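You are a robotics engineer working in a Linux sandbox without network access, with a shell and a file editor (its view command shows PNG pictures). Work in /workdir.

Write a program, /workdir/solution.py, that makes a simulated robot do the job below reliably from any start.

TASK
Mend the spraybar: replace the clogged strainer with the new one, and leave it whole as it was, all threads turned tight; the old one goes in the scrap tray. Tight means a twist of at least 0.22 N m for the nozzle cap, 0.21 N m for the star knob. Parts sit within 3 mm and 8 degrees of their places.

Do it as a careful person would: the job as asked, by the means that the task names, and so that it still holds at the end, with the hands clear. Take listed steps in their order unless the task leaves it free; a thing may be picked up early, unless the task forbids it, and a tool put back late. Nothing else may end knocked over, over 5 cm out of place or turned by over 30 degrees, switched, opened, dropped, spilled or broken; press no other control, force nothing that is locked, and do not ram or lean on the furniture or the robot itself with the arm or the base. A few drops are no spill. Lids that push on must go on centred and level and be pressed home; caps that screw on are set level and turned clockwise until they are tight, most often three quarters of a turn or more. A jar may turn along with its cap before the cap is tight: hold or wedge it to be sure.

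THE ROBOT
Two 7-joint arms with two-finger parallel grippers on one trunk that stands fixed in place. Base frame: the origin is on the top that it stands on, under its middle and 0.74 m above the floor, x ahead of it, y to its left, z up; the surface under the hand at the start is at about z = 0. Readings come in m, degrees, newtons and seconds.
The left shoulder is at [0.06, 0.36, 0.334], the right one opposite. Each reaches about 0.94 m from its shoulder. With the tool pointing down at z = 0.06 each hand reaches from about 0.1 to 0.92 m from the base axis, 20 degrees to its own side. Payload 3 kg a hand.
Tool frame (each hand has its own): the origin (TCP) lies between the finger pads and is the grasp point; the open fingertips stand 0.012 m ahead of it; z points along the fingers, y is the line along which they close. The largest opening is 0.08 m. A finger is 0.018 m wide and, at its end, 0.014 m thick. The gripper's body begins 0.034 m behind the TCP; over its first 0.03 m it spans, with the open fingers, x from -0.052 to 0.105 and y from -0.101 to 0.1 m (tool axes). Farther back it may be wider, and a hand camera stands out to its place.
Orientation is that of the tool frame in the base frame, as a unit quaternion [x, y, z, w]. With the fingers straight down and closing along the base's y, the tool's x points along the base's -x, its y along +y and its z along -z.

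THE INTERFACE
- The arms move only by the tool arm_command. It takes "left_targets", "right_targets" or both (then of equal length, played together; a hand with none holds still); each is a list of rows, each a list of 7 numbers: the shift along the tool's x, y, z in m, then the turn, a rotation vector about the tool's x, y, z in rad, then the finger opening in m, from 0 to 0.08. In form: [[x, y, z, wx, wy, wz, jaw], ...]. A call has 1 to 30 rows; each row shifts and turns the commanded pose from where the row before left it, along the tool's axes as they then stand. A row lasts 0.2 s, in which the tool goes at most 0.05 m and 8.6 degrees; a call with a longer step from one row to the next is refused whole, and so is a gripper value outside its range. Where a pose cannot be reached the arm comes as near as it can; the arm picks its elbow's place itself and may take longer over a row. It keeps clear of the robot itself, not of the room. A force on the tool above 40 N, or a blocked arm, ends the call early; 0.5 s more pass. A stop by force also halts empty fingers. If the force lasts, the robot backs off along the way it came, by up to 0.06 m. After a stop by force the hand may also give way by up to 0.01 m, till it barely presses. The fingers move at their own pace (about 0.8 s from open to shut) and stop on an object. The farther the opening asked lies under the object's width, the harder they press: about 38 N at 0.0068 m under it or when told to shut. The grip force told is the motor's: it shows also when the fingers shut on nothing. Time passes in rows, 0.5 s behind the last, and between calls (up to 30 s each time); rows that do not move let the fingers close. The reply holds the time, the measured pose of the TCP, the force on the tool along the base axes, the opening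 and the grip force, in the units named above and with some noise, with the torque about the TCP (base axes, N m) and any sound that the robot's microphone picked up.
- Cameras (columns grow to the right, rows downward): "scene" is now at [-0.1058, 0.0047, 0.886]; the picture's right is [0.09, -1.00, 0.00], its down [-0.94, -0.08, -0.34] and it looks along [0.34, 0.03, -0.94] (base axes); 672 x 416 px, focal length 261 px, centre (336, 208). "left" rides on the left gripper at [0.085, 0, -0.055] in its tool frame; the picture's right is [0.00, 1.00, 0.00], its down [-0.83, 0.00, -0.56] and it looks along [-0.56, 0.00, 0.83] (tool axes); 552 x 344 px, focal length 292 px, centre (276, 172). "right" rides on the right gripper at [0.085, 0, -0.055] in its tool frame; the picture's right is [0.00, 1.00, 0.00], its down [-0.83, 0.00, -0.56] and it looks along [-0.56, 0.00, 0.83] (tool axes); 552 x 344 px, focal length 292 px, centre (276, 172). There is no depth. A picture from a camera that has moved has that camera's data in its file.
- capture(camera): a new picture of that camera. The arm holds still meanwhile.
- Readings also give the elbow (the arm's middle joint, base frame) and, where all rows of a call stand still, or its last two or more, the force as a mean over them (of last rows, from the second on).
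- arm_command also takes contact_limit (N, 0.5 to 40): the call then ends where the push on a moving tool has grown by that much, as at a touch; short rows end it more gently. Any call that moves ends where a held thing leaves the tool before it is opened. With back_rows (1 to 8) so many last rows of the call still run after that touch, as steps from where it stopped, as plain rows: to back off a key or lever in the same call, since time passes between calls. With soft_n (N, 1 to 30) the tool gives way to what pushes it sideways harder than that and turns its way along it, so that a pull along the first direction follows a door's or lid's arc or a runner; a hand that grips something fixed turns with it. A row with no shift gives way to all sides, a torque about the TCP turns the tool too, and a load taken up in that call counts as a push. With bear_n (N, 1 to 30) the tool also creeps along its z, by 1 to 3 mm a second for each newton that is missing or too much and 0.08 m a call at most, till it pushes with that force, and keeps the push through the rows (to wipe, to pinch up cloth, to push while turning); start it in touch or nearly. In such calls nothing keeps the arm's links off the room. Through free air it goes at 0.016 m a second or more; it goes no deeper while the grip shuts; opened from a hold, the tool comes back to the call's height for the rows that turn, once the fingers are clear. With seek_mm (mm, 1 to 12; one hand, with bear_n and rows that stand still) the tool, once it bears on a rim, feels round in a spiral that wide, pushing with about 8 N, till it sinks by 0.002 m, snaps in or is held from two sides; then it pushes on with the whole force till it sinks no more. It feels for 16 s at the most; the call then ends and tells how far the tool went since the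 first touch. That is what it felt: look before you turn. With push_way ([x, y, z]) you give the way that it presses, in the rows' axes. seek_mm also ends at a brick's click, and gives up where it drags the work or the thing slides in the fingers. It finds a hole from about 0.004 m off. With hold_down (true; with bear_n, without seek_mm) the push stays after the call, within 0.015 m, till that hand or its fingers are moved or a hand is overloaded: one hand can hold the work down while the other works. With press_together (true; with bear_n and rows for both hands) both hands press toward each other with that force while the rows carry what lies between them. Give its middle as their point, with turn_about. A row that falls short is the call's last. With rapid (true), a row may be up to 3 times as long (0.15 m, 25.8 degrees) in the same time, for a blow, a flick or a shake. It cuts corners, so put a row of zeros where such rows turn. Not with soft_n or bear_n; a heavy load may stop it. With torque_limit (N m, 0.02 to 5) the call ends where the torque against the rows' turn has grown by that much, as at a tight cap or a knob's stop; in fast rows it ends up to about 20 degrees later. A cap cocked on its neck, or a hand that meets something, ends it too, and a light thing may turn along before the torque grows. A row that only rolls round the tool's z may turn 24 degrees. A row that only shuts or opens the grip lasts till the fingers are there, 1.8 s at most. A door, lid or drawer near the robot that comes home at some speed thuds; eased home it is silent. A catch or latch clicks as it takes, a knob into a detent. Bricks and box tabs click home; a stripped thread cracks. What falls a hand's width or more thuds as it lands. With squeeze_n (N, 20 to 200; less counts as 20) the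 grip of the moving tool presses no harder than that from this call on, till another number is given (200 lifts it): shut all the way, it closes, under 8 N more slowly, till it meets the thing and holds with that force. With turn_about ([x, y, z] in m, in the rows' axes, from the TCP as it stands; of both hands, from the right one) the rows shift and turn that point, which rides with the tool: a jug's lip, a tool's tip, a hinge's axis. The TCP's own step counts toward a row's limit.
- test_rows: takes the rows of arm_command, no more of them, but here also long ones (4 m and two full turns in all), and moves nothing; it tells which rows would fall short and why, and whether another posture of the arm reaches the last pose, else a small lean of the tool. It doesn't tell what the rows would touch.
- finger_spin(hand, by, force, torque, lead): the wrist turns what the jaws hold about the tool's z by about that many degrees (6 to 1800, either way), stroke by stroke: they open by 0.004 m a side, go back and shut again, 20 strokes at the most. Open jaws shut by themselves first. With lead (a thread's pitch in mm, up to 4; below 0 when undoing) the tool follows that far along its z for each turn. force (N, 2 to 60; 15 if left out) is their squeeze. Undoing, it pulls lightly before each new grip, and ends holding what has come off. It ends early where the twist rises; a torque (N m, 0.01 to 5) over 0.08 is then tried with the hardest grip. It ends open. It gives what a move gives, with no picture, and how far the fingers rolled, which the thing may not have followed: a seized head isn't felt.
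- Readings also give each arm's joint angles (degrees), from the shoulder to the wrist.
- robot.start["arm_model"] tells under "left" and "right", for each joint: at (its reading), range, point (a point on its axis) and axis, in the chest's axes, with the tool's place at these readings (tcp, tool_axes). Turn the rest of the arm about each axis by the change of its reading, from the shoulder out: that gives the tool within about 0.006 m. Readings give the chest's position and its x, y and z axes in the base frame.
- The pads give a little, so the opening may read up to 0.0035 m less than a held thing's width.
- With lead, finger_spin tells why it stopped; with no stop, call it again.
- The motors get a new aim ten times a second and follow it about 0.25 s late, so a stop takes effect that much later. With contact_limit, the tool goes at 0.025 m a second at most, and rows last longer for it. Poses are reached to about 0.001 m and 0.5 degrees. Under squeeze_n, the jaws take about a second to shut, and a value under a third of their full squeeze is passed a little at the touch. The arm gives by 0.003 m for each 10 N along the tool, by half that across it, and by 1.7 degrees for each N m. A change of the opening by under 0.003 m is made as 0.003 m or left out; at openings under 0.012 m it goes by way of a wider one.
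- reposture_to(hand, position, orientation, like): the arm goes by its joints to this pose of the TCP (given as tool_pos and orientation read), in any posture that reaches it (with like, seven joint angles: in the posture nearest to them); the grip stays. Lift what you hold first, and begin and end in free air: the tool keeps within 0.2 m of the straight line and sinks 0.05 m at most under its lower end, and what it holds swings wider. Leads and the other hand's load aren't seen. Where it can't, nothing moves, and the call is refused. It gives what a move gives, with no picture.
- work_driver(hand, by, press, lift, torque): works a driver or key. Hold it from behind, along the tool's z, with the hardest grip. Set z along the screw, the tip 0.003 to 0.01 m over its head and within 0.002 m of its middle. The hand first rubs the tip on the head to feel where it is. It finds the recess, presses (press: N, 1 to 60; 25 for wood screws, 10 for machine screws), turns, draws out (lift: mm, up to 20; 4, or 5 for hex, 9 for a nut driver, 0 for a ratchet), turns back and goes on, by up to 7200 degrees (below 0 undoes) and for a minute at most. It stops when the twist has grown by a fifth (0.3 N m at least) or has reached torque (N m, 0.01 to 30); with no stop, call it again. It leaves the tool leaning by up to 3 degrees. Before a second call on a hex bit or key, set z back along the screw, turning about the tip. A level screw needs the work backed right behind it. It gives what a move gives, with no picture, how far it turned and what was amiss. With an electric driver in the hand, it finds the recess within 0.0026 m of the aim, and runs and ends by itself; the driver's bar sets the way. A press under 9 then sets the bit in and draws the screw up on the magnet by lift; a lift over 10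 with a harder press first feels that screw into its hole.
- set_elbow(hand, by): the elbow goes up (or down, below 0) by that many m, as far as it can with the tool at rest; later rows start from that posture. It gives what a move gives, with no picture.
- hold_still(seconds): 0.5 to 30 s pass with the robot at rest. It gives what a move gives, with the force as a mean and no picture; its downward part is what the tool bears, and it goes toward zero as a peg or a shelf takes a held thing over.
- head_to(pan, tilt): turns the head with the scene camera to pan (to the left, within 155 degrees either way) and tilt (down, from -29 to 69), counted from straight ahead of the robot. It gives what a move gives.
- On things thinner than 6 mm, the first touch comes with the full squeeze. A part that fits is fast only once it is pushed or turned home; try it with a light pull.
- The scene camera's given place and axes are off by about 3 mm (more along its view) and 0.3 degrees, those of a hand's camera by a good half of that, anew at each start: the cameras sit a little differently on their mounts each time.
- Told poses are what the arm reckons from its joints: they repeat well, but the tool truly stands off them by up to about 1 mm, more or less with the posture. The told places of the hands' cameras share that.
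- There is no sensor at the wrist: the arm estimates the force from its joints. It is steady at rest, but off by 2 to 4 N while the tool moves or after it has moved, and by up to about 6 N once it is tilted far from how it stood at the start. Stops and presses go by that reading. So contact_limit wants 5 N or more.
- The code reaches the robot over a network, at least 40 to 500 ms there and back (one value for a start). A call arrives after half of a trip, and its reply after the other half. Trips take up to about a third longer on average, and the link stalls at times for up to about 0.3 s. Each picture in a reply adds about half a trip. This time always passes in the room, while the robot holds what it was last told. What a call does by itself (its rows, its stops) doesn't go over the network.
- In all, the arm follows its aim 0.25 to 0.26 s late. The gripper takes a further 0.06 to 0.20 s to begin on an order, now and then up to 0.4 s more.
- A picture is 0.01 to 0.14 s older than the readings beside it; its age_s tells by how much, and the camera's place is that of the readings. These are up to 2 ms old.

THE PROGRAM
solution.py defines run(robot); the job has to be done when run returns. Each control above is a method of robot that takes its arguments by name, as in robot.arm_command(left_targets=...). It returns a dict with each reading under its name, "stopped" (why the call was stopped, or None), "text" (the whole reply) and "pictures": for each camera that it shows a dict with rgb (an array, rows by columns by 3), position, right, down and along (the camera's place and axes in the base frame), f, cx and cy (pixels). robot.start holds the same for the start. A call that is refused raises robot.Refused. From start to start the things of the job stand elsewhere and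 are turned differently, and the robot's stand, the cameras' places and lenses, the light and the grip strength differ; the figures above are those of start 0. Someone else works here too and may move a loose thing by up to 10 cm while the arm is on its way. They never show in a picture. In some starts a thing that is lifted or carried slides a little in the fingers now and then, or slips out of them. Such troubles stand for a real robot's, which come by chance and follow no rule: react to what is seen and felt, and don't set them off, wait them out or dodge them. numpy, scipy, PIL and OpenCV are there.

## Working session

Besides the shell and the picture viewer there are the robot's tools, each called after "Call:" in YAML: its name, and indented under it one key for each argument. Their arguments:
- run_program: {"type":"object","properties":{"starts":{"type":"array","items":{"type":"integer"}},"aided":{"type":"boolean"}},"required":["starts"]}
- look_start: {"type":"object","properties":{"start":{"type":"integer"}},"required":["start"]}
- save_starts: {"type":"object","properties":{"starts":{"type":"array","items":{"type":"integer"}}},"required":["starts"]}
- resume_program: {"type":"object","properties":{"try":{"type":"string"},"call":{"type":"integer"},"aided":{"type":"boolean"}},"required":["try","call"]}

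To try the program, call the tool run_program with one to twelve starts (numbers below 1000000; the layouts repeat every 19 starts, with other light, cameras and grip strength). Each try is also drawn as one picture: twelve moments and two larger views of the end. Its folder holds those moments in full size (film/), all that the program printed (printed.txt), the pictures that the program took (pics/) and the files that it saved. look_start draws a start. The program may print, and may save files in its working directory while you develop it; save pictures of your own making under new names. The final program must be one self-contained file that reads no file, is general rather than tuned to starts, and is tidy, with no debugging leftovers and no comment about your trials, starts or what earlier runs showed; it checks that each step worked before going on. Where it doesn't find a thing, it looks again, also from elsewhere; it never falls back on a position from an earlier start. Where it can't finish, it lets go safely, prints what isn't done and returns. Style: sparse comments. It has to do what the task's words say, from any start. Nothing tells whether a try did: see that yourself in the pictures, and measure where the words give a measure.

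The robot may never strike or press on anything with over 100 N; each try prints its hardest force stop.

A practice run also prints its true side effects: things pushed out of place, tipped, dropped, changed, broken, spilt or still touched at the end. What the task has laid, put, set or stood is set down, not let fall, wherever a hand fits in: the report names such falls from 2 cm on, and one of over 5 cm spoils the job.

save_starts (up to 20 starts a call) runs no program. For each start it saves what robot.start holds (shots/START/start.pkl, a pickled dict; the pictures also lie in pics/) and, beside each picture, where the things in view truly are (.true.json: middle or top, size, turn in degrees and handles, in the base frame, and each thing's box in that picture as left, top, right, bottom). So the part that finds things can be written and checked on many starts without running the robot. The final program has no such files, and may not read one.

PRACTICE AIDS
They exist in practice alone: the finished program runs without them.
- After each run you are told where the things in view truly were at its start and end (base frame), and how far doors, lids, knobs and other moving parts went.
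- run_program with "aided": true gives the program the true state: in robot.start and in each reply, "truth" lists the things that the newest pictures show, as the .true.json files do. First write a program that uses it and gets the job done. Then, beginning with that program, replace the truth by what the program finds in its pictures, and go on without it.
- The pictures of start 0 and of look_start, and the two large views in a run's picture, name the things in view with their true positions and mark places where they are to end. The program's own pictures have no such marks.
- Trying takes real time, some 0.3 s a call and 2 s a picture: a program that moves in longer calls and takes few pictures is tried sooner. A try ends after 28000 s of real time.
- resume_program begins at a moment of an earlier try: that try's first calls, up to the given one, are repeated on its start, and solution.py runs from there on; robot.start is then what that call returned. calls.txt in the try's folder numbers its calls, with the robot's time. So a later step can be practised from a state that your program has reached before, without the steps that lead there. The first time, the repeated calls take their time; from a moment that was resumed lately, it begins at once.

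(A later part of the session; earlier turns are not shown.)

```bash
cd /workdir && wc -l dev/*.py && cat dev/build.sh && cat dev/kin.py dev/view.py
```

```text
   126 dev/arm.py
    80 dev/fake.py
   200 dev/find.py
    85 dev/grip.py
   653 dev/job.py
   123 dev/kin.py
    12 dev/layouts.py
  1518 dev/lib.py
    99 dev/log.py
    11 dev/mont.py
    17 dev/ortho.py
    16 dev/ov.py
   113 dev/parts.py
   138 dev/room.py
    80 dev/view.py
    10 dev/x_drop.py
  3281 total
cd /workdir/dev && cat kin.py view.py arm.py parts.py find.py room.py grip.py job.py > lib.py && cp lib.py ../solution.py
[ "$1" = final ] || cat log.py $1 >> ../solution.py
python -m pyflakes lib.py 2>/dev/null; python -c "import lib"
from contextlib import suppress
from dataclasses import dataclass, replace
from functools import partial
from itertools import combinations, islice, permutations
from typing import NamedTuple

import cv2
import numpy as np
from scipy.ndimage import maximum_filter1d
from scipy.optimize import least_squares
from scipy.spatial.transform import Rotation

UP = np.array([0.0, 0.0, 1.0])


def unit(v):
    return np.asarray(v, float) / np.linalg.norm(v)


def turn(vector):
    return Rotation.from_rotvec(vector).as_matrix()


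def turn_of(matrix):
    return Rotation.from_matrix(matrix).as_rotvec()


def about_z(degrees):
    return turn(np.multiply.outer(np.radians(degrees), UP))


def about_x(degrees):
    return turn(np.multiply.outer(np.radians(degrees), [1.0, 0.0, 0.0]))


def about_y(degrees):
    return turn(np.multiply.outer(np.radians(degrees), [0.0, 1.0, 0.0]))


def heading(vector):
    return np.degrees(np.arctan2(vector[1], vector[0]))


def apart(a, b):
    """The level distance between points."""
    return np.linalg.norm((np.asarray(a) - b)[..., :2], axis=-1)


def facing(yaw, tilt=0.0):
    """Tool axes: fingers down, the camera looking toward yaw; tilt > 0 swings the camera up."""
    return about_z(yaw) @ np.diag([-1.0, 1.0, -1.0]) @ about_y(tilt)


def swing(a, b):
    """The angle between orientations, in degrees."""
    return np.degrees(np.linalg.norm(turn_of(a @ b.T), axis=-1))


def wrap(degrees):
    return (degrees + 180.0) % 360.0 - 180.0


class Chain:
    """Forward and inverse kinematics of one arm, for many poses at once; angles in degrees."""

    def __init__(self, start, name):
        model = start['arm_model'][name]
        chest, axes = np.array(start['chest position']), np.array(start['chest axes'])
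        self.side = 1 if name == 'left' else -1
        self.at = np.array(model['at'])
        self.low, self.high = np.array(model['range']).T
        self.points = chest + np.array(model['point']) @ axes
        self.axes = np.array([unit(a) for a in np.array(model['axis']) @ axes])
        self.tcp = chest + np.array(model['tcp']) @ axes
        self.tool = Rotation.from_matrix((np.array(model['tool_axes']) @ axes).T).as_matrix()
        self.shoulder = self.points[0]

    def forward(self, q):
        q = np.radians(np.atleast_2d(q) - self.at)
        R, t = np.tile(np.eye(3), (len(q), 1, 1)), np.zeros((len(q), 3))
        points, axes = [], []
        for k in range(7):
            points.append(t + R @ self.points[k])
            axes.append(R @ self.axes[k])
            R = R @ turn(q[:, k:k + 1] * self.axes[k])
            t = points[-1] - R @ self.points[k]
        return t + R @ self.tcp, R @ self.tool, np.stack(points, 1), np.stack(axes, 1)

    def bearing(self, p):
        d = np.atleast_2d(p) - self.shoulder
        return np.degrees(np.arctan2(d[:, 1], d[:, 0]))

    def seed(self, p, R):
        """The plain elbow-up posture nearest to each pose."""
        bearing = self.bearing(p)
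        yaw = np.degrees(np.arctan2(-R[:, 0, 1], R[:, 1, 1]))
        middle = (self.low[6] + self.high[6]) / 2
        q = np.tile([0.0, 20.0, 0.0, 120.0, 0.0, 40.0, 0.0], (len(bearing), 1))
        q[:, 0] = -self.side * bearing
        q[:, 6] = middle + wrap(self.side * (yaw - bearing) - middle)
        return q

    def inverse(self, p, R, q=None, margin=5.0):
        """Joint angles for each pose, and whether they reach it."""
        p, R = np.atleast_2d(p), np.reshape(R, (-1, 3, 3))
        q = self.seed(p, R) if q is None else np.array(np.broadcast_to(q, (len(p), 7)), float)
        low, high = self.low + margin, self.high - margin
        high[2] = max(50.0, np.abs(q[:, 2]).max() + 5)
        low[2] = -high[2]
        weight = np.ones((len(p), 7))
        for _ in range(40):
            at, axes_now, points, axes = self.forward(q)
            miss = np.hstack([p - at, 0.3 * turn_of(R @ axes_now.transpose(0, 2, 1))])
            good = np.linalg.norm(miss, axis=1) < 5e-4
            if good.all():
                break
            J = np.concatenate([np.cross(axes, at[:, None] - points), 0.3 * axes], 2) * weight[..., None]
            gain = np.linalg.solve(J.transpose(0, 2, 1) @ J + 2e-4 * np.eye(6), miss[..., None])
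            step = np.degrees((J @ gain)[..., 0]) * weight
            q += step / np.maximum(1.0, np.abs(step).max(1, keepdims=True) / 15.0)
            weight = np.where((q < low) | (q > high), 0.2, np.minimum(1.0, weight * 1.3))
            q = np.clip(q, low, high)
        return q, good


# Hue range in degrees and least saturation, after balancing on the grey bench.
COLOURS = {
    'red': (-14, 9, 0.40),
    'orange': (9, 27, 0.62),
    'wood': (14, 33, 0.24),
    'brown': (12, 38, 0.16),
    'gold': (33, 66, 0.27),
    'blue': (200, 238, 0.33),
}


class View:
    """One picture with its camera; `mount` corrects the camera's told place and turn."""

    def __init__(self, picture, gain=None, mount=np.zeros(6)):
        rgb = np.asarray(picture['rgb'], np.float32)
        self.gain = self.balance(rgb) if gain is None else gain
        self.rgb = cv2.GaussianBlur(rgb, (0, 0), 0.7) * np.float32(self.gain / 255)
        self.hue, _, self.value = cv2.split(cv2.cvtColor(self.rgb, cv2.COLOR_RGB2HSV))
        self.white = self.rgb.min(2)
        self.saturation = (self.value - self.white) / (self.value + 0.03)
        self.f = picture['f']
        self.centre = np.array([picture['cx'], picture['cy']]) - 0.5
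        self.told_at = np.array(picture['position'], float)
        self.told_axes = Rotation.from_matrix(
            np.array([picture['right'], picture['down'], picture['along']]).T).as_matrix()
        self.remount(mount)

    @staticmethod
    def balance(rgb):
        pixels = rgb[::3, ::3].reshape(-1, 3) + 1.0
        pixels = pixels[(pixels.min(1) > 30) & (pixels.max(1) < 235)]
        ratios = np.log(pixels / pixels[:, 1:2])
        grey = np.median(ratios, 0)
        for _ in range(3):
            grey = np.median(ratios[np.abs(ratios - grey).max(1) < 0.08], 0)
        return np.exp(-grey)

    def remount(self, mount):
        self.at = self.told_at + self.told_axes @ mount[:3]
        self.axes = self.told_axes @ turn(mount[3:])

    def project(self, points):
        seen = (np.asarray(points) - self.at) @ self.axes
        return self.centre + self.f * seen[..., :2] / np.maximum(seen[..., 2:], 1e-3)

    def on_level(self, pixels, z):
        flat = (np.asarray(pixels, float) - self.centre) / self.f
        rays = np.concatenate([flat, np.ones_like(flat[..., :1])], -1) @ self.axes.T
        return self.at + rays * (z - self.at[2]) / np.minimum(rays[..., 2:], -1e-3)

    def inside(self, pixels, border=2):
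        return ((pixels >= border) & (pixels <= np.array(self.hue.shape[::-1]) - 1 - border)).all(-1)

    @staticmethod
    def lookup(image, pixels):
        grid = np.float32(pixels.clip(-9, 9999)).reshape(len(pixels), -1, 2)
        values = cv2.remap(image, grid, None, cv2.INTER_LINEAR, borderMode=cv2.BORDER_REPLICATE)
        return values.reshape(pixels.shape[:-1] + image.shape[2:])

    def mask(self, colour):
        low, high, least = COLOURS[colour]
        mask = ((self.hue - low) % 360 < high - low) & (self.saturation > least)
        chroma = (self.value - self.white) * mask
        return mask & (chroma > 0.42 * cv2.dilate(chroma, np.ones((5, 5), np.uint8)))

    def masks(self, colour):
        if colour in COLOURS:
            return [self.mask(colour)]
        around = cv2.medianBlur(np.uint8(255 * self.value.clip(0, 1)), 151) / 255
        dull = (self.saturation < 0.3) | (self.value < 0.3 * around)
        return [(self.value < share * around) & dull for share in (0.5, 0.62, 0.74)]

    def patches(self, colour, window=True, least=12):
        """Outlines of the patches of a colour, as pixels."""
        closed = (cv2.morphologyEx(np.uint8(mask & window), cv2.MORPH_CLOSE, np.ones((3, 3), np.uint8)) for mask in self.masks(colour))
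        return [outline[:, 0].astype(float) for mask in closed
                for outline in cv2.findContours(mask, cv2.RETR_EXTERNAL, cv2.CHAIN_APPROX_NONE)[0] if cv2.contourArea(outline) >= least]
```

```bash
cd /workdir && cat dev/arm.py dev/parts.py
```

```text
CAMERA_AT = np.array([0.085, 0.0, -0.055])
CAMERA_ALONG = unit([-0.561, 0.0, 0.828])
READY_JOINTS = [25.0, -35.0, 0.0, 150.0, 0.0, 65.0, -20.0]
PARKED_JOINTS = [15.0, -20.0, -90.0, 120.0, -22.0, 75.0, -45.0]


class Trouble(Exception):
    """A step that did not work."""


class Arm:
    """One arm: its readings and the pose that it was last told."""

    def __init__(self, robot, name):
        self.robot, self.name = robot, name
        self.chain = Chain(robot.start, name)
        self.note(robot.start)
        self.told = self.p, self.R
        self.jaw = self.opening
        self.gain = self.mount = None

    def note(self, reply):
        def read(key):
            return np.array(reply[f'{self.name}_{key}'])
        self.reply = reply
        self.p, self.R = read('tool_pos'), Rotation.from_quat(read('orientation')).as_matrix()
        self.force, self.torque, self.q = read('wrist_force'), read('wrist_torque'), read('joint angles')
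        self.opening, self.squeeze = float(read('opening')), float(read('finger_force'))
        return reply

    @property
    def yaw(self):
        return heading([self.R[1, 1], -self.R[0, 1]])

    def rows(self, poses, step):
        p0, R0 = self.told
        rows = []
        for p, R in poses:
            spin = turn_of(R0.T @ R)
            count = int(max(np.linalg.norm(p - p0) / step, np.linalg.norm(spin) / np.radians(8.3))) + 1
            for k in range(count):
                shift = (R0 @ turn(spin * k / count)).T @ (p - p0) / count
                rows.append([float(v) for v in (*shift, *(spin / count), self.jaw)])
            p0, R0 = p, R
        return rows

    def can_follow(self, poses):
        """Asks the robot whether the poses are all in reach and clear of its own body."""
        poses = [poses[k] for k in np.unique(np.linspace(0, len(poses) - 1, 30).round().astype(int))]
        rows = [[float(v) for v in (*(R0.T @ (p - p0)), *turn_of(R0.T @ R), self.jaw)]
                for (p0, R0), (p, R) in zip([self.told, *poses], poses)]
        try:
            return 'fall short' not in self.robot.test_rows(**{f'{self.name}_targets': rows})['text']
        except self.robot.Refused:
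            return False

    def follow(self, poses, step=0.045, jaw=None, rest=0, **options):
        """Runs through the poses; tells whether the last one was reached without a stop."""
        if jaw is not None:
            self.jaw = float(np.clip(jaw, 0.0, 0.08))
        rows = self.rows(poses, step) + [[0.0] * 6 + [self.jaw]] * rest
        for k in range(0, len(rows), 30):
            reply = self.note(self.robot.arm_command(**{f'{self.name}_targets': rows[k:k + 30]}, **options))
            if reply['stopped'] or 'out of reach' in reply['text']:
                self.told = self.p, self.R
                return False
        self.told = poses[-1]
        return True

    def move(self, p, R=None, **options):
        return self.follow([(np.array(p, float), self.told[1] if R is None else R)], **options)

    def shift(self, by, **options):
        return self.move(self.told[0] + by, **options)

    def settle(self, p, R, within=0.0004):
        """Moves through free air to the pose and takes out what is left of the error."""
        reached = self.move(p, R, step=0.02)
        for _ in range(3):
            if not reached or max(np.linalg.norm(self.p - p), 0.12 * np.linalg.norm(turn_of(self.R.T @ R))) < within:
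                break
            self.told = self.p, self.R
            reached = self.move(p, R)
        return reached

    def posture(self, joints):
        p, R = (v[0] for v in self.chain.forward(joints)[:2])
        self.note(self.robot.reposture_to(hand=self.name, position=p.tolist(), like=list(joints),
                                          orientation=Rotation.from_matrix(R).as_quat().tolist()))
        self.told = (self.p, self.R) if self.reply['stopped'] else (p, R)

    def spin(self, **options):
        reply = self.note(self.robot.finger_spin(hand=self.name, **options))
        self.told = self.p, self.R
        self.jaw = 0.0 if self.squeeze > 5 else self.opening
        return reply

    def look(self):
        picture = self.robot.capture(camera=self.name)['pictures'][self.name]
        view = View(picture, self.gain, np.zeros(6) if self.mount is None else self.mount)
        self.gain = view.gain
        return view

    def sweep(self, p1, R1, q1, via=None):
        """Poses along arcs round the shoulder, rolling the way that the last joint allows; with a via, only there."""
        (p0, R0), hub = self.told, self.chain.shoulder
        swing = self.chain.bearing(p1)[0] - self.chain.bearing(p0)[0]
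        roll = self.chain.side * (q1[6] - self.q[6]) + swing
        change = R1 @ R0.T
        roll += wrap(heading([change[0, 0] + change[1, 1], change[1, 0] - change[0, 1]]) - roll)
        lean = turn_of(R0.T @ about_z(-roll) @ R1)
        stops = [(p0, 0), (p1, 1)] if via is None else [(p0, 0), (via, 0), (via, 1), (p1, 1)]
        keys = np.array([[apart(p, hub), self.chain.bearing(p)[0], share] for p, share in stops])
        track = [keys[:1]]
        for a, b in zip(keys, keys[1:]):
            r, bearing, share = np.abs(b - a)
            degrees = bearing + share * (abs(roll - swing) + np.degrees(np.linalg.norm(lean)))
            count = int(max(np.hypot(r, np.radians(bearing) * b[0]) / 0.025, degrees / 8.0)) + 1
            track.append(np.linspace(a, b, count + 1)[1:])
        r, bearing, share = np.vstack(track).T
        p = hub + r[:, None] * about_z(bearing)[:, :, 0]
        p[[0, -1]] = p0, p1
        R = about_z(bearing - bearing[0] + share * (roll - swing)) @ R0 @ turn(share[:, None] * lean)
        return p, R, self.q + share[:, None] * (q1 - self.q)


@dataclass(frozen=True)
class Kind:
    """The shape of a thing; heights count along its axis from its foot."""
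    height: float
    radius: float
    colour: str = ''
    length: float = 0.0   # of things that aren't round
    profile: tuple = ()   # (height, radius) of the circles that outline it
    patch: tuple = ()     # the same for its coloured portion, if that is not all of it
    rims: tuple = ()      # the same for the circles that show as edges
    faces: tuple = ()     # the same for those on its two ends
    slopes: tuple = (90,)  # of its axis, for each way that it can rest
    width: float = 0.0    # between the jaws
    band: tuple = ()      # heights between which it has that width
    grip: float = 0.0     # height of the TCP in an upright grip
    lowest: float = 0.0   # height that the fingers stay above
    seat: float = 0.0     # height of its foot over the bench when it is in place
    entry: float = 0.0    # how far above that it first meets the bar
    thread: float = 0.0   # how far above that its thread starts
    pitch: float = 0.0    # mm a turn
    slant: float = 2.0    # degrees that the tool may lean from its axis while it is put in place
    short: float = 0.004  # how far above its seat, or the start of its thread, it counts as entered


KNOB = Kind(0.018, 0.016, 'black', profile=((0.0, 0.0118), (0.006, 0.0153), (0.018, 0.0153)),
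            rims=((0.0, 0.0118), (0.006, 0.015), (0.018, 0.015)), faces=((0.0, 0.004), (0.0184, 0.0042), (0.0184, 0.0083)),
            slopes=(90, 0, -90), width=0.031, band=(0.007, 0.017), grip=0.016, lowest=0.003,
            seat=0.096, entry=0.010, thread=0.007, pitch=1.25, short=0.002)
INSERT = Kind(0.018, 0.0083, 'gold', profile=((0.018, 0.0083),))
CAP = Kind(0.030, 0.017, 'gold', profile=((0.0, 0.017), (0.026, 0.017), (0.03, 0.014)),
           rims=((0.001, 0.0172), (0.0265, 0.0172), (0.03, 0.0145)), faces=((0.03, 0.007),),
           slopes=(90, 0, -90), width=0.034, band=(0.01, 0.026), grip=0.024, lowest=0.005,
           seat=0.060, entry=0.042, thread=0.008, pitch=3.0)
TIP = Kind(0.024, 0.0105, 'gold', profile=((0.0, 0.004), (0.005, 0.0105), (0.008, 0.0105), (0.021, 0.0063), (0.024, 0.0045)),
           rims=((0.005, 0.0104), (0.008, 0.0104), (0.024, 0.0046)), faces=((0.024, 0.002),),
           slopes=(90, 52, -16), width=0.0125, band=(0.01, 0.021), grip=0.0215, lowest=0.009,
           seat=0.078, entry=0.005, slant=16, short=0.0028)
STRAINER = Kind(0.034, 0.0105, 'blue', profile=((0.0, 0.0068), (0.0255, 0.0105), (0.034, 0.0105)),
                patch=((0.0235, 0.0065), (0.0255, 0.0105), (0.034, 0.0105)),
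                rims=((0.0, 0.0065), (0.025, 0.0106), (0.034, 0.0104)), faces=((0.034, 0.0046),),
                slopes=(90, 8, -90), width=0.021, band=(0.026, 0.034), grip=0.0375, lowest=0.02,
                seat=0.049, entry=0.026, slant=47, short=0.012)
CLOGGED = replace(STRAINER, colour='brown', patch=(), grip=0.0388, lowest=0.0266)
GUARD = Kind(0.014, 0.025, length=0.412,
             width=0.05, band=(0.003, 0.014), grip=0.0145, lowest=0.002, seat=0.082, entry=0.024)
TRAY = Kind(0.028, 0.055, 'red', length=0.13)
BLOCK = Kind(0.03, 0.035, 'wood', length=0.09)

TRAY_FLOOR = 0.004
STUDS = np.array([-0.188, 0.188])
NOZZLES = np.array([-0.135, -0.045, 0.045, 0.135])


def circle(radius, z=0.0, count=24):
    angles = np.arange(count) * 2 * np.pi / count
    return np.stack([radius * np.cos(angles), radius * np.sin(angles), np.full(count, z)], 1)


def lattice(*ranges):
    return np.stack(np.meshgrid(*ranges, indexing='ij'), -1).reshape(-1, len(ranges))


class Prism(NamedTuple):
    """An upright box, grown sideways by a radius."""
    middle: np.ndarray
    top: float
    axes: np.ndarray = np.eye(3)
    half: tuple = (0.0, 0.0)
    radius: float = 0.0
    bottom: float = 0.0


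class Part:
    """A loose thing: where its foot is, how it is turned, and where on the bar it belongs."""

    def __init__(self, name, kind):
        self.name, self.kind = name, kind
        self.foot, self.axes, self.mounted = None, np.eye(3), False
        self.seat = self.finder = None
        x, y, levels = kind.length / 2, kind.radius, (0.0, kind.height)
        if kind.length:
            self.skin = lattice(np.linspace(-x, x, 25), [-y, 0, y], [0.0])
            self.outline = lattice([-x + 0.002, x - 0.002], [-y + 0.002, y - 0.002], levels)
        else:
            self.skin = np.vstack([circle(r, z, 12) for z, r in kind.profile])
            self.outline = np.vstack([circle(r, z) for z, r in kind.patch or kind.profile])

    def assign(self, place, axes, mounted=True):
        self.seat = np.array([place[0], place[1], self.kind.seat])
        if mounted:
            self.foot, self.axes, self.mounted = self.seat, axes, True

    def rise(self, axes):
        """How high its foot is over its lowest point when it is so turned."""
        return -(axes[..., 2, :] @ self.skin.T).min(-1)

    @property
    def middle(self):
        return self.foot + self.axes[:, 2] * self.kind.height / 2

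    @property
    def standing(self):
        return abs(self.axes[2, 2]) > 0.95

    def prism(self):
        kind = self.kind
        if kind.length:
            return Prism(self.middle, self.foot[2] + kind.height, self.axes, (kind.length / 2, kind.radius))
        top = self.foot[2] + (self.skin @ self.axes[2]).max()
        half = 0.0 if self.standing else kind.height / 2 - kind.radius / 2
        return Prism(self.middle, top, about_z(heading(self.axes[:, 2])), (half, 0.0), kind.radius)
```

```bash
cd /workdir && cat dev/find.py dev/room.py
```

```text
DIRECTIONS = circle(1.0)[:, :2]
BLEED = -0.2


def fit_outline(view, patch, part, pose_of, start, spread):
    """Fits the pose's parameters so that the part's outline matches the patch; gives them and the misfit."""
    reach = patch @ DIRECTIONS.T
    usable = view.inside(patch[reach.argmax(0)])
    if usable.sum() < 12:
        return np.array(start), np.inf

    def misses(x):
        foot, axes = pose_of(x)
        model = (view.project(foot + part.outline @ axes.T) @ DIRECTIONS.T).max(0)
        return np.r_[(model + BLEED - reach.max(0))[usable], (x - start) / spread]

    fit = least_squares(misses, start, loss='soft_l1', f_scale=0.7, x_scale=spread, max_nfev=30)
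    size = np.ptp(reach, axis=0).mean()
    return fit.x, np.abs(fit.fun[:-len(start)]).mean() / (0.6 + 0.02 * size)


def resting_fits(view, patch, part, place, level):
    """(Misfit, foot, axes) for each way that the part may rest on that level near the place."""
    centre = part.outline[:, 2].mean()
    for slope in part.kind.slopes:
        lean = about_y(90 - slope)
        z = level + part.rise(lean)

        def pose_of(x):
            axes = about_z(x[2]) @ lean
            return np.array([x[0], x[1], z]) - axes[:, 2] * [1, 1, 0] * centre, axes
        for start in (0, 60, 120) if part.kind.length else (0,) if abs(slope) == 90 else range(0, 360, 60):
            x, misfit = fit_outline(view, patch, part, pose_of, [*place[:2], start], [0.1, 0.1, 400.0])
            yield misfit + 0.1 * (slope != 90), *pose_of(x)


def find_resting(view, part, within, others, supports):
    """(Misfit, foot, axes) of the patch that looks most like the part, on the bench or on one of the supports."""
    kind, fits = part.kind, []
    taken = [(view.project(point), view.f * radius / np.linalg.norm(point - view.at)) for point, radius in others]
    span = np.linalg.norm(np.ptp(part.outline, axis=0))
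    for patch in view.patches(kind.colour):
        centre = (patch.min(0) + patch.max(0)) / 2
        if any(np.linalg.norm(centre - pixel) < radius for pixel, radius in taken):
            continue
        for support in (None, *supports):
            level = support.top if support else 0.0
            place = view.on_level(centre, level + part.outline[:, 2].mean())
            size = np.linalg.norm(np.ptp(patch, axis=0)) * ((place - view.at) @ view.axes[:, 2]) / view.f
            near = part.foot is None or apart(place, part.foot) < within
            if near and 0.5 < size / span < 1.6 and not (support and distance(place * [1, 1, 0], [support]) > 0):
                fits += resting_fits(view, patch, part, place, level)
    fits = sorted((fit for fit in fits if fit[0] < 1.6), key=lambda fit: fit[0])[:8]
    if kind.rims:
        fits = [(misfit + 0.6 - 1.2 * refine(view, kind, foot, axes, np.eye(3), [0.001, 0.001, 0.001, 0], 2)[0], foot, axes)
                for misfit, foot, axes in fits]
    return min(fits, key=lambda fit: fit[0], default=(np.inf, None, None))


def patch_at(view, part, foot, axes, margin):
    """The largest patch of the part's colour within the margin round where it should show."""
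    pixels = view.project(foot + part.outline @ axes.T)
    grow = view.f * margin / ((foot - view.at) @ view.axes[:, 2])
    window = np.zeros(view.hue.shape, np.uint8)
    corners = (pixels[:, None] + grow * DIRECTIONS).reshape(-1, 2).clip(-2000, 2000)
    cv2.fillConvexPoly(window, cv2.convexHull(corners.astype(np.int32)), 1)
    return max(view.patches(part.kind.colour, window > 0), key=len, default=None)


def find_level(view, part, foot, margin=0.008):
    """The foot of an upright part near the given one and at its height, and the misfit."""
    patch = patch_at(view, part, foot, np.eye(3), margin)
    if patch is None:
        return foot, np.inf
    x, misfit = fit_outline(view, patch, part, lambda x: (foot + [*x, 0], np.eye(3)), [0.0, 0.0], [0.1, 0.1])
    return foot + [*x, 0], misfit


def find_bar(view):
    """(Count of brass spots that fit, middle, heading) for the row of knobs and tips."""
    spots = [view.on_level(p.mean(0), 0.104) for p in view.patches('gold', least=8) if len(p) < 70]
    marks = np.sort(np.r_[STUDS, NOZZLES])
    best = 0, None, None
    for a, b in permutations(spots, 2):
        along = unit(b - a)
        for first, second in combinations(marks, 2):
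            if along[1] > 0 and second - first > 0.2 and abs(apart(a, b) - second + first) < 0.012:
                middle = (a + b) / 2 - along * (first + second) / 2
                miss = apart((middle + np.outer(marks, along))[:, None], np.array(spots)).min(1)
                count = np.maximum(0, 1 - (miss / 0.012) ** 2).sum()
                if count > best[0]:
                    best = count, middle * [1, 1, 0], heading(along)
    return best


def edge_match(view, feet, axes, edges, gap, signed=True, lowest_row=np.inf):
    """For each pose, the summed step across the edges (point, tangent) that are in view, and their count.

    Signed, it is the step in whiteness toward the edges' left; else any step in colour."""
    pixels, ahead = (view.project(feet[:, None] + e @ axes.transpose(0, 2, 1)) for e in (edges[0], edges[0] + 0.001 * edges[1]))
    left = (ahead - pixels)[..., ::-1] * [1, -1]
    left *= gap / (np.linalg.norm(left, axis=-1, keepdims=True) + 1e-9)
    a, b = (view.lookup(view.white if signed else view.rgb, pixels + way * left) for way in (1, -1))
    if signed:
        step = (a - b) / (a + b + 0.05) / 0.1
    else:
        step = np.linalg.norm(a - b, axis=-1) / (np.linalg.norm(a + b, axis=-1) + 0.1) / 0.12
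    seen = view.inside(pixels, gap) & ((pixels[..., 1] < lowest_row) | (np.abs(pixels[..., 0] - view.centre[0]) < 70))
    return (np.tanh(step) * seen).sum(1), seen.sum(1)


def climb(score, start, steps, reach, rounds):
    """Searches a grid of parameters for the best score, then ever finer ones round the best."""
    best, steps = np.array(start, float), np.array(steps, float)
    for level in range(rounds):
        grid = best + lattice(*[np.arange(-n, n + 1) for n in (np.minimum(reach, 2) if level else reach)]) * steps / 2 ** level
        scores = np.concatenate([score(chunk, level) for chunk in np.array_split(grid, len(grid) // 1500 + 1)])
        best = grid[scores.argmax()]
    return best, scores.max()


def line_edge(a, b, count):
    return np.linspace(a, b, count), np.tile(unit(np.subtract(b, a)), (count, 1))


def ring_edge(radius, z, x=0.0, count=24):
    """Runs anticlockwise, or clockwise if the radius is below zero."""
    return circle(abs(radius), z, count) + (x, 0, 0), np.cross(UP, circle(np.sign(radius), 0, count))


def joined(edges):
    return tuple(np.vstack(column) for column in zip(*edges))


LEAFLET_SLOPE = np.array([0.0, -0.134, 0.265])
LEAFLET_EDGES = joined([line_edge((0.205, 0, 0), (-0.205, 0, 0), 24),
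                        line_edge((-0.21, 0, 0), 0.45 * LEAFLET_SLOPE + (-0.21, 0, 0), 9),
                        line_edge(0.45 * LEAFLET_SLOPE + (0.21, 0, 0), (0.21, 0, 0), 9)])
GUARD_EDGES = joined(
    [line_edge((0.2 * s, 0.025 * s, GUARD.height), (-0.2 * s, 0.025 * s, GUARD.height), 60) for s in (-1, 1)]
    + [line_edge((0.206 * s, -0.02 * s, GUARD.height), (0.206 * s, 0.02 * s, GUARD.height), 10) for s in (-1, 1)]
    + [ring_edge(-r, GUARD.height - 0.001, x) for xs, r in ((NOZZLES, 0.0095), (STUDS, 0.0065)) for x in xs])


def rims_in_sight(view, kind, foot, axes):
    if kind is GUARD:
        return GUARD_EDGES
    points, tangents = joined([ring_edge(r, z) for z, r in kind.rims + kind.faces])
    sight = (view.at - foot) @ axes - points
    seen = (points * sight)[:, :2].sum(1) > 0
    seen[24 * len(kind.rims):] = False
    seen |= (points[:, 2] > 0.8 * kind.height) == (sight[:, 2] > 0)
    return points[seen], tangents[seen]


def refine(view, kind, foot, axes, frame, leeway, rounds=3):
    """(Share of its edges that show, foot, axes) for a thing near the given pose.

    It may be off by the leeway: along the frame's three axes, and in degrees about the frame's y."""
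    edges, middle = rims_in_sight(view, kind, foot, axes), foot + axes[:, 2] * kind.height / 2
    steps = np.array([0.0008, 0.0008, 0.0008, 1.0 if kind is GUARD else 3.0])

    def poses(x):
        swing = turn(np.radians(x[:, 3:]) * frame[:, 1])
        return middle + swing @ (foot - middle) + x[:, :3] @ frame.T, swing @ axes

    def score(x, level):
        total, count = edge_match(view, *poses(x), edges, 1.2 if level else 1.8, signed=False)
        return total / (count + 3) - 0.06 * ((x / (np.array(leeway) + 1e-9)) ** 2).sum(1)
    x, match = climb(score, np.zeros(4), steps, np.ceil(leeway / steps), rounds)
    return match, *(v[0] for v in poses(x[None]))


def flat_poses(x):
    return x * [1, 1, 0], about_z(x[:, 2])


def find_leaflet(views, middle, axes):
    """Pose of the standing leaflet's lower edge behind the bar, or None."""
    def score(x, level):
        return sum(edge_match(view, *flat_poses(x), LEAFLET_EDGES, max(1.5, 6 / 2 ** level), lowest_row=240)[0]
                   for view in views)
    start = middle - 0.2 * axes[:, 1]
    x, match = climb(score, [*start[:2], heading(axes[:, 0])], [0.016, 0.016, 4.0], (11, 16, 9), 4)
    return (x * [1, 1, 0], about_z(x[2])) if match > 20 else None


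def find_guard(view, foot, axes, within):
    """(Share of its edges that show, foot, axes) of the guard on the bench."""
    scale = np.linalg.norm(foot - view.at) / view.f
    step = max(within / 14, 1.5 * scale)

    def score(x, level):
        total, count = edge_match(view, *flat_poses(x), GUARD_EDGES, max(1.5, 0.8 * step / scale / 2 ** level), lowest_row=240)
        return total / (count + 20)
    reach = int(within / step) + 1
    x, match = climb(score, [*foot[:2], heading(axes[:, 0])], [step, step, np.degrees(step / 0.15)], (reach,) * 3, 5)
    return match, x * [1, 1, 0], about_z(x[2])


# Points on the gripper's body, its connector, the camera with its strut, and the wrist, in the tool's frame.
ACROSS, BACK = np.linspace(-0.102, 0.102, 22), [-0.049, -0.065, -0.08, -0.095]
HAND = np.vstack([lattice(np.linspace(-0.016, 0.016, 4), ACROSS, [-0.034]),
                  lattice([-0.0235, 0.0235], ACROSS, BACK),
                  lattice([-0.01, 0.01], ACROSS[[0, -1]], BACK),
                  lattice([-0.033, -0.044, -0.054], np.linspace(-0.02, 0.02, 5), BACK),
                  lattice([-0.03, 0.03, 0.04, 0.049], [0.0], [-0.041]),
                  lattice([0.082, 0.093, 0.105], [-0.012, 0, 0.012], [-0.049]),
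                  lattice(np.linspace(0.035, 0.112, 7), np.linspace(-0.02, 0.02, 4), [-0.066, -0.09]),
                  lattice([-0.025, 0.025], [-0.09], [-0.11, -0.15]),
                  *(circle(0.048, z, 12) for z in (-0.1, -0.13, -0.16, -0.2))])
DETOURS = np.array([[0.1, 0, 0], [0, -0.1, 0], [0, 0.1, 0], [-0.1, 0, 0], [0.1, -0.15, 0], [0.1, 0.15, 0], [0.22, 0, 0]])


def fingers(opening):
    """Points on the fingers, for one opening or for many."""
    one = np.vstack([lattice([-0.009, 0, 0.009], [0.0, 0.014], [0.012, 0.0, -0.012]),
                     lattice([-0.0105, 0.0105], [0.026], [-0.028])])
    one = one + np.multiply.outer(opening, [[0.0, 0.5, 0.0]])
    return np.concatenate([one, one * [1, -1, 1]], -2)


def near(points, prisms, within):
    """For each prism: the points that come that near its footprint, and their level distances from it."""
    x, y, z = np.float32(points.T).copy()
    for prism in prisms:
        axes = prism.axes[:2, :2]
        extent = np.abs(axes) @ prism.half + prism.radius + within
        which = np.flatnonzero(z < prism.top + within)
        for values, middle, half in zip((y, x), prism.middle[1::-1], extent[::-1]):
            which = which[np.abs(values[which] - middle) < half]
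        out = np.maximum(np.abs((points[which, :2] - prism.middle[:2]) @ axes) - prism.half, 0)
        yield prism, which, np.maximum(np.hypot(*out.T) - prism.radius, 0)


def distance(points, prisms, beyond=0.1):
    """From each point to the nearest prism, up to `beyond`."""
    flat = points.reshape(-1, 3)
    nearest = np.full(len(flat), beyond)
    for prism, which, gap in near(flat, prisms, beyond):
        z = flat[which, 2]
        nearest[which] = np.minimum(nearest[which], np.hypot(gap, z - z.clip(prism.bottom, prism.top)))
    return nearest.reshape(points.shape[:-1])


def clearance(p, R, points, prisms):
    """Of points in the tool's frame, at each pose."""
    points = np.broadcast_to(points, (len(p), *points.shape[-2:]))
    chunks = np.array_split(np.arange(len(p)), len(p) // 1000 + 1)
    return np.concatenate([distance(p[k, None] + points[k] @ R[k].transpose(0, 2, 1), prisms, 0.025).min(1) for k in chunks])


class Room:
    """Everything that the arms have to keep clear of."""

    def __init__(self, arms):
        self.things = {'mast': [Prism(np.zeros(3), 0.14, half=(0.058, 0.048)), Prism(np.zeros(3), 1.0, radius=0.033)]}
        self.shoulders = {}
        for arm in arms:
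            hub, parked = arm.chain.shoulder, about_z(-arm.chain.side * PARKED_JOINTS[0])
            self.things[arm.name] = [Prism(hub, 0.16, radius=0.101), Prism(hub, 0.4, radius=0.073)]
            self.shoulders[arm] = Prism(hub, 0.41, parked, (0, 0.075), 0.072, bottom=0.255)
        self.parts = []

    def add_bar(self, origin, axes, opened=None):
        """The bar's frame has x along it, toward the left, and y toward the robot."""
        def prism(x, y, top, half=(0, 0), radius=0.0, bottom=0.0):
            return Prism(origin + axes @ [x, y, 0], top, axes, half, radius, bottom)
        self.things['bar'] = [prism(-0.015, 0, 0.049, (0.228, 0.0127))] + [each for x in STUDS for each in (
            prism(x, 0, 0.05, (0.0125, 0.0345)), prism(x, 0, 0.056, (0, 0.024), 0.007), prism(x, 0, 0.106, radius=0.0065))]
        self.things['necks'] = [prism(x, 0, 0.075, radius=0.0145) for x in NOZZLES]
        self.things['nozzles'] = [prism(x, 0, top, radius=radius) for x in NOZZLES if x != opened
                                  for top, radius in ((0.09, 0.017), (0.102, 0.007))]
        # Behind the bar: stock at the back of the bench, the wall, and the shelf with its brackets.
        self.things['back'] = [prism(0, -1 - front, top, (2, 1), bottom=bottom) for front, bottom, top in (
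            (0.36, 0.0, 0.21), (0.52, 0.0, 2.0), (0.32, 0.66, 2.0), (0.42, 0.57, 2.0))]

    def add_leaflet(self, foot, axes):
        steps = np.linspace(0, 1, 12, endpoint=False)
        self.things['leaflet'] = [Prism(foot + axes[:, 1] * (s * LEAFLET_SLOPE[1] - 0.2) / 2, (s + steps[1]) * LEAFLET_SLOPE[2],
                                        axes, (0.213, (0.2 + s * LEAFLET_SLOPE[1]) / 2)) for s in steps]

    def prisms(self, arm=None, without=()):
        prisms = [prism for name, group in self.things.items() if name not in without for prism in group]
        prisms += [prism for other, prism in self.shoulders.items() if other is not arm]
        return prisms + [part.prism() for part in self.parts if part.foot is not None and part not in without]

    def strain(self, arm, p, R, q=None, margin=5.0):
        """A cost for the arm's posture at each pose, infinite where the arm can't go."""
        chain = arm.chain
        q, good = chain.inverse(p, R, q, margin)
        joints = chain.forward(q)[2]
        share = np.linspace(0, 1, 8)[:, None, None]
        links = np.concatenate([joints[:, 3] + share * (joints[:, 5] - joints[:, 3]), joints[None, :, 6]])
        good &= distance(links, self.prisms(arm, [arm.name]), 0.07).min(0) > 0.062
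        good &= links[..., 2].min(0) > 0.08
        slack = np.minimum(q - chain.low, chain.high - q)
        cost = np.maximum(0, 18 - slack).sum(1) / 26 + (np.abs(q[:, 4]) + np.abs(q[:, 2])) / 200
        return np.where(good, cost, np.inf)

    @staticmethod
    def overpass(p, R, points, prisms, floor):
        """Heights for a track of poses that pass over everything, no higher than need be; or None."""
        ends = clearance(p[[0, -1]], R[[0, -1]], points, prisms) - 0.0005
        need = np.minimum(ends[0] + 0.15 * apart(p, p[0]), ends[1] + 0.15 * apart(p, p[-1])).clip(0.001, 0.016)
        placed = p[:, None] * [1, 1, 0] + points @ R.transpose(0, 2, 1)
        flat = placed.reshape(-1, 3)
        z = floor - placed[..., 2].min(1)
        if floor > 0.03:
            z = np.maximum(z, p[[0, -1], 2].min())
        for prism, which, gap in near(flat, [prism for prism in prisms if not prism.bottom], 0.016):
            which = which[gap < need[which // len(points)]]
            np.maximum.at(z, which // len(points), prism.top + need[which // len(points)] - flat[which, 2])
        z[[0, -1]] = p[[0, -1], 2]
        z = maximum_filter1d(z, 3)
        steps = np.arange(len(z))
        z = (z - 0.025 * np.abs(steps[:, None] - steps)).max(1)
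        overhangs = [prism for prism in prisms if prism.bottom]
        clear = distance(placed + z[:, None, None] * UP, overhangs, 0.02).min(1) >= need
        return z if z.max() < 0.37 and clear.all() else None

    def ways(self, arm, p1, R1, points, prisms, floor):
        """Ways to the pose, direct or by a place where there is room to turn; the low and short ones first."""
        q1, p0 = arm.chain.inverse(p1, R1)[0][0], arm.told[0]
        low = max(p0[2], p1[2], 0.16) + 0.02
        detours = [*((p0 + p1) / 2 + DETOURS), *(p0 + DETOURS[:4]), *(p1 + DETOURS[:4])]
        for vias, ceiling in (([None], low), ([None, *detours], np.inf)):
            tracks = []
            for via in vias:
                p, R, seeds = arm.sweep(p1, R1, q1, via)
                z = self.overpass(p, R, points, prisms, floor)
                if z is not None and z.max() < ceiling:
                    tracks.append((z.max() + len(z) / 2000, np.c_[p[:, :2], z], R, seeds))
            for _, p, R, seeds in sorted(tracks, key=lambda track: track[0]):
                if np.isfinite(self.strain(arm, p, R, seeds, margin=1.0)[1:]).all():
                    yield [*zip(p, R), (p1, R1)]
```

```bash
cd /workdir && cat dev/grip.py
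```

```text
YAWS = np.arange(0.0, 360.0, 15.0)
PAD = lattice([-0.009, 0.009], [-0.5, 0.5], [-0.009, 0.012])


class Hold(NamedTuple):
    """A part's foot and axes in the tool's frame."""
    foot: np.ndarray
    axes: np.ndarray

    @property
    def lean(self):
        return np.degrees(np.arccos(np.clip(-self.axes[2, 2], -1, 1)))


def clamped(part, foot, axes, p, R):
    """The hold once the jaws have centred the part and squared it to their faces."""
    foot, axes = R.T @ (foot - p), R.T @ axes
    along = axes[:, 0 if part.kind.length else 2]
    endwise = abs(along[1]) > 0.7
    height = part.kind.height / 2 if endwise else np.mean(part.kind.band)
    square = turn(np.cross(along, unit(along * ([0, 1, 0] if endwise else [1, 0, 1])))) @ axes
    return Hold((foot + height * axes[:, 2]) * [1, 0, 1] - height * square[:, 2], square)


def grips(part, tight):
    """Poses of the tool for gripping the part, the opening to come with, and a cost for each.

    The tight ones, for cramped places, are also skewed, off centre, shallow or from end to end."""
    kind, axis = part.kind, part.axes[:, 2]
    base = heading(part.axes[:, 0] if part.standing else axis)
    tilts = (0, -8, 8, -15, 15) if part.mounted else (0, -8, 8, -15, 15, -21, 25, -27, 35, 45)
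    if kind.length:
        options = lattice([0, 180], [0], [0], np.arange(-0.15, 0.16, 0.03) if tight else [0], [0.008])
    elif tight:
        options = lattice(np.arange(0, 360, 5), (*tilts, -35, 53, 60), (0, -12, 12, -24, 24), (0, -0.006, 0.006), (0.005, 0.009))
    else:
        options = lattice(YAWS if part.standing else [0, 180], tilts, [0], [0], [0.008 if part.standing else 0.004])
    yaw, tilt, roll, offset, depth = options.T
    R = facing(base + yaw, tilt) @ about_x(roll)
    skew = np.abs(R[:, :, 1] @ axis)
    endwise = (skew > 0.93) & (roll == 0)
    width = np.where(endwise, kind.height, kind.width)
    p = part.foot + np.where(endwise, kind.height / 2, kind.grip - 0.008)[:, None] * axis
    p = p - R[:, :, 2] * depth[:, None] - R[:, :, 0] * offset[:, None]

    pads = PAD * np.stack([np.ones(len(p)), width, np.ones(len(p))], 1)[:, None] @ R.transpose(0, 2, 1)
    if axis[2] > -0.9:
        p += np.outer(np.maximum(0, kind.lowest - ((p - part.foot)[:, None] + pads).dot(axis).min(1)) * ~endwise, axis)
    jaw = width + (0.007 if tight else 0.012) + 0.016 * np.where(endwise, np.sqrt(1 - skew.clip(0, 1) ** 2), skew)
    floor = part.foot[2] - part.rise(part.axes) + 0.002
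    p[:, 2] = np.maximum(p[:, 2], floor - (fingers(jaw) @ R[:, 2, :, None]).min((1, 2)))

    cost = 1.6 * np.abs(np.sin(np.radians(tilt))) + np.abs(roll) / 12 + 4 * np.where(endwise, 1, skew)
    if kind.length:
        return p, R, jaw, cost + 30 * np.abs(offset)
    bite = np.where(endwise, 1.0, bitten(part, p, R))
    good = (endwise | (skew < 0.43)) & (bite > 0.3)
    return p[good], R[good], jaw[good], (cost + 3 * (1 - bite) + 100 * np.abs(offset))[good]


def bitten(part, p, R):
    """The share of the part's band that the worse placed of the two pads covers."""
    axis = part.axes[:, 2]
    across = R[:, :, 1] - np.outer(R[:, :, 1] @ axis, axis)
    band = part.foot + np.outer(np.linspace(*part.kind.band, 12), axis)
    shares = []
    for side in (-0.5, 0.5):
        x, _, z = ((band + (side * part.kind.width * across - p)[:, None]) @ R).transpose(2, 0, 1)
        shares.append(((np.abs(x) < 0.0075) & (np.abs(z - 0.001) < 0.0107)).mean(1))
    return np.minimum(*shares)


def best_rest(part, hold, level):
    """(Cost, tilt of the tool) for putting a part so held down on that level, as nearly upright as the hand allows."""
    tilts = np.arange(-45, 65, 0.25)
    R = facing(0, tilts)
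    axes = R @ hold.axes
    slope = np.degrees(np.arcsin(axes[:, 2, 2].clip(-1, 1)))
    miss = np.abs(slope[:, None] - part.kind.slopes)
    cost = np.where(miss < 13, miss / 5 + (90 - np.array(part.kind.slopes)) / 12, np.inf).min(1) + np.abs(tilts) / 50
    z = level + part.rise(axes) - R[:, 2] @ hold.foot
    cost[(z + (R[:, 2] @ HAND.T).min(1) < 0.005) | (z + (R[:, 2] @ fingers(0.0).T).min(1) < level)] = np.inf
    return cost.min(), tilts[cost.argmin()]
```

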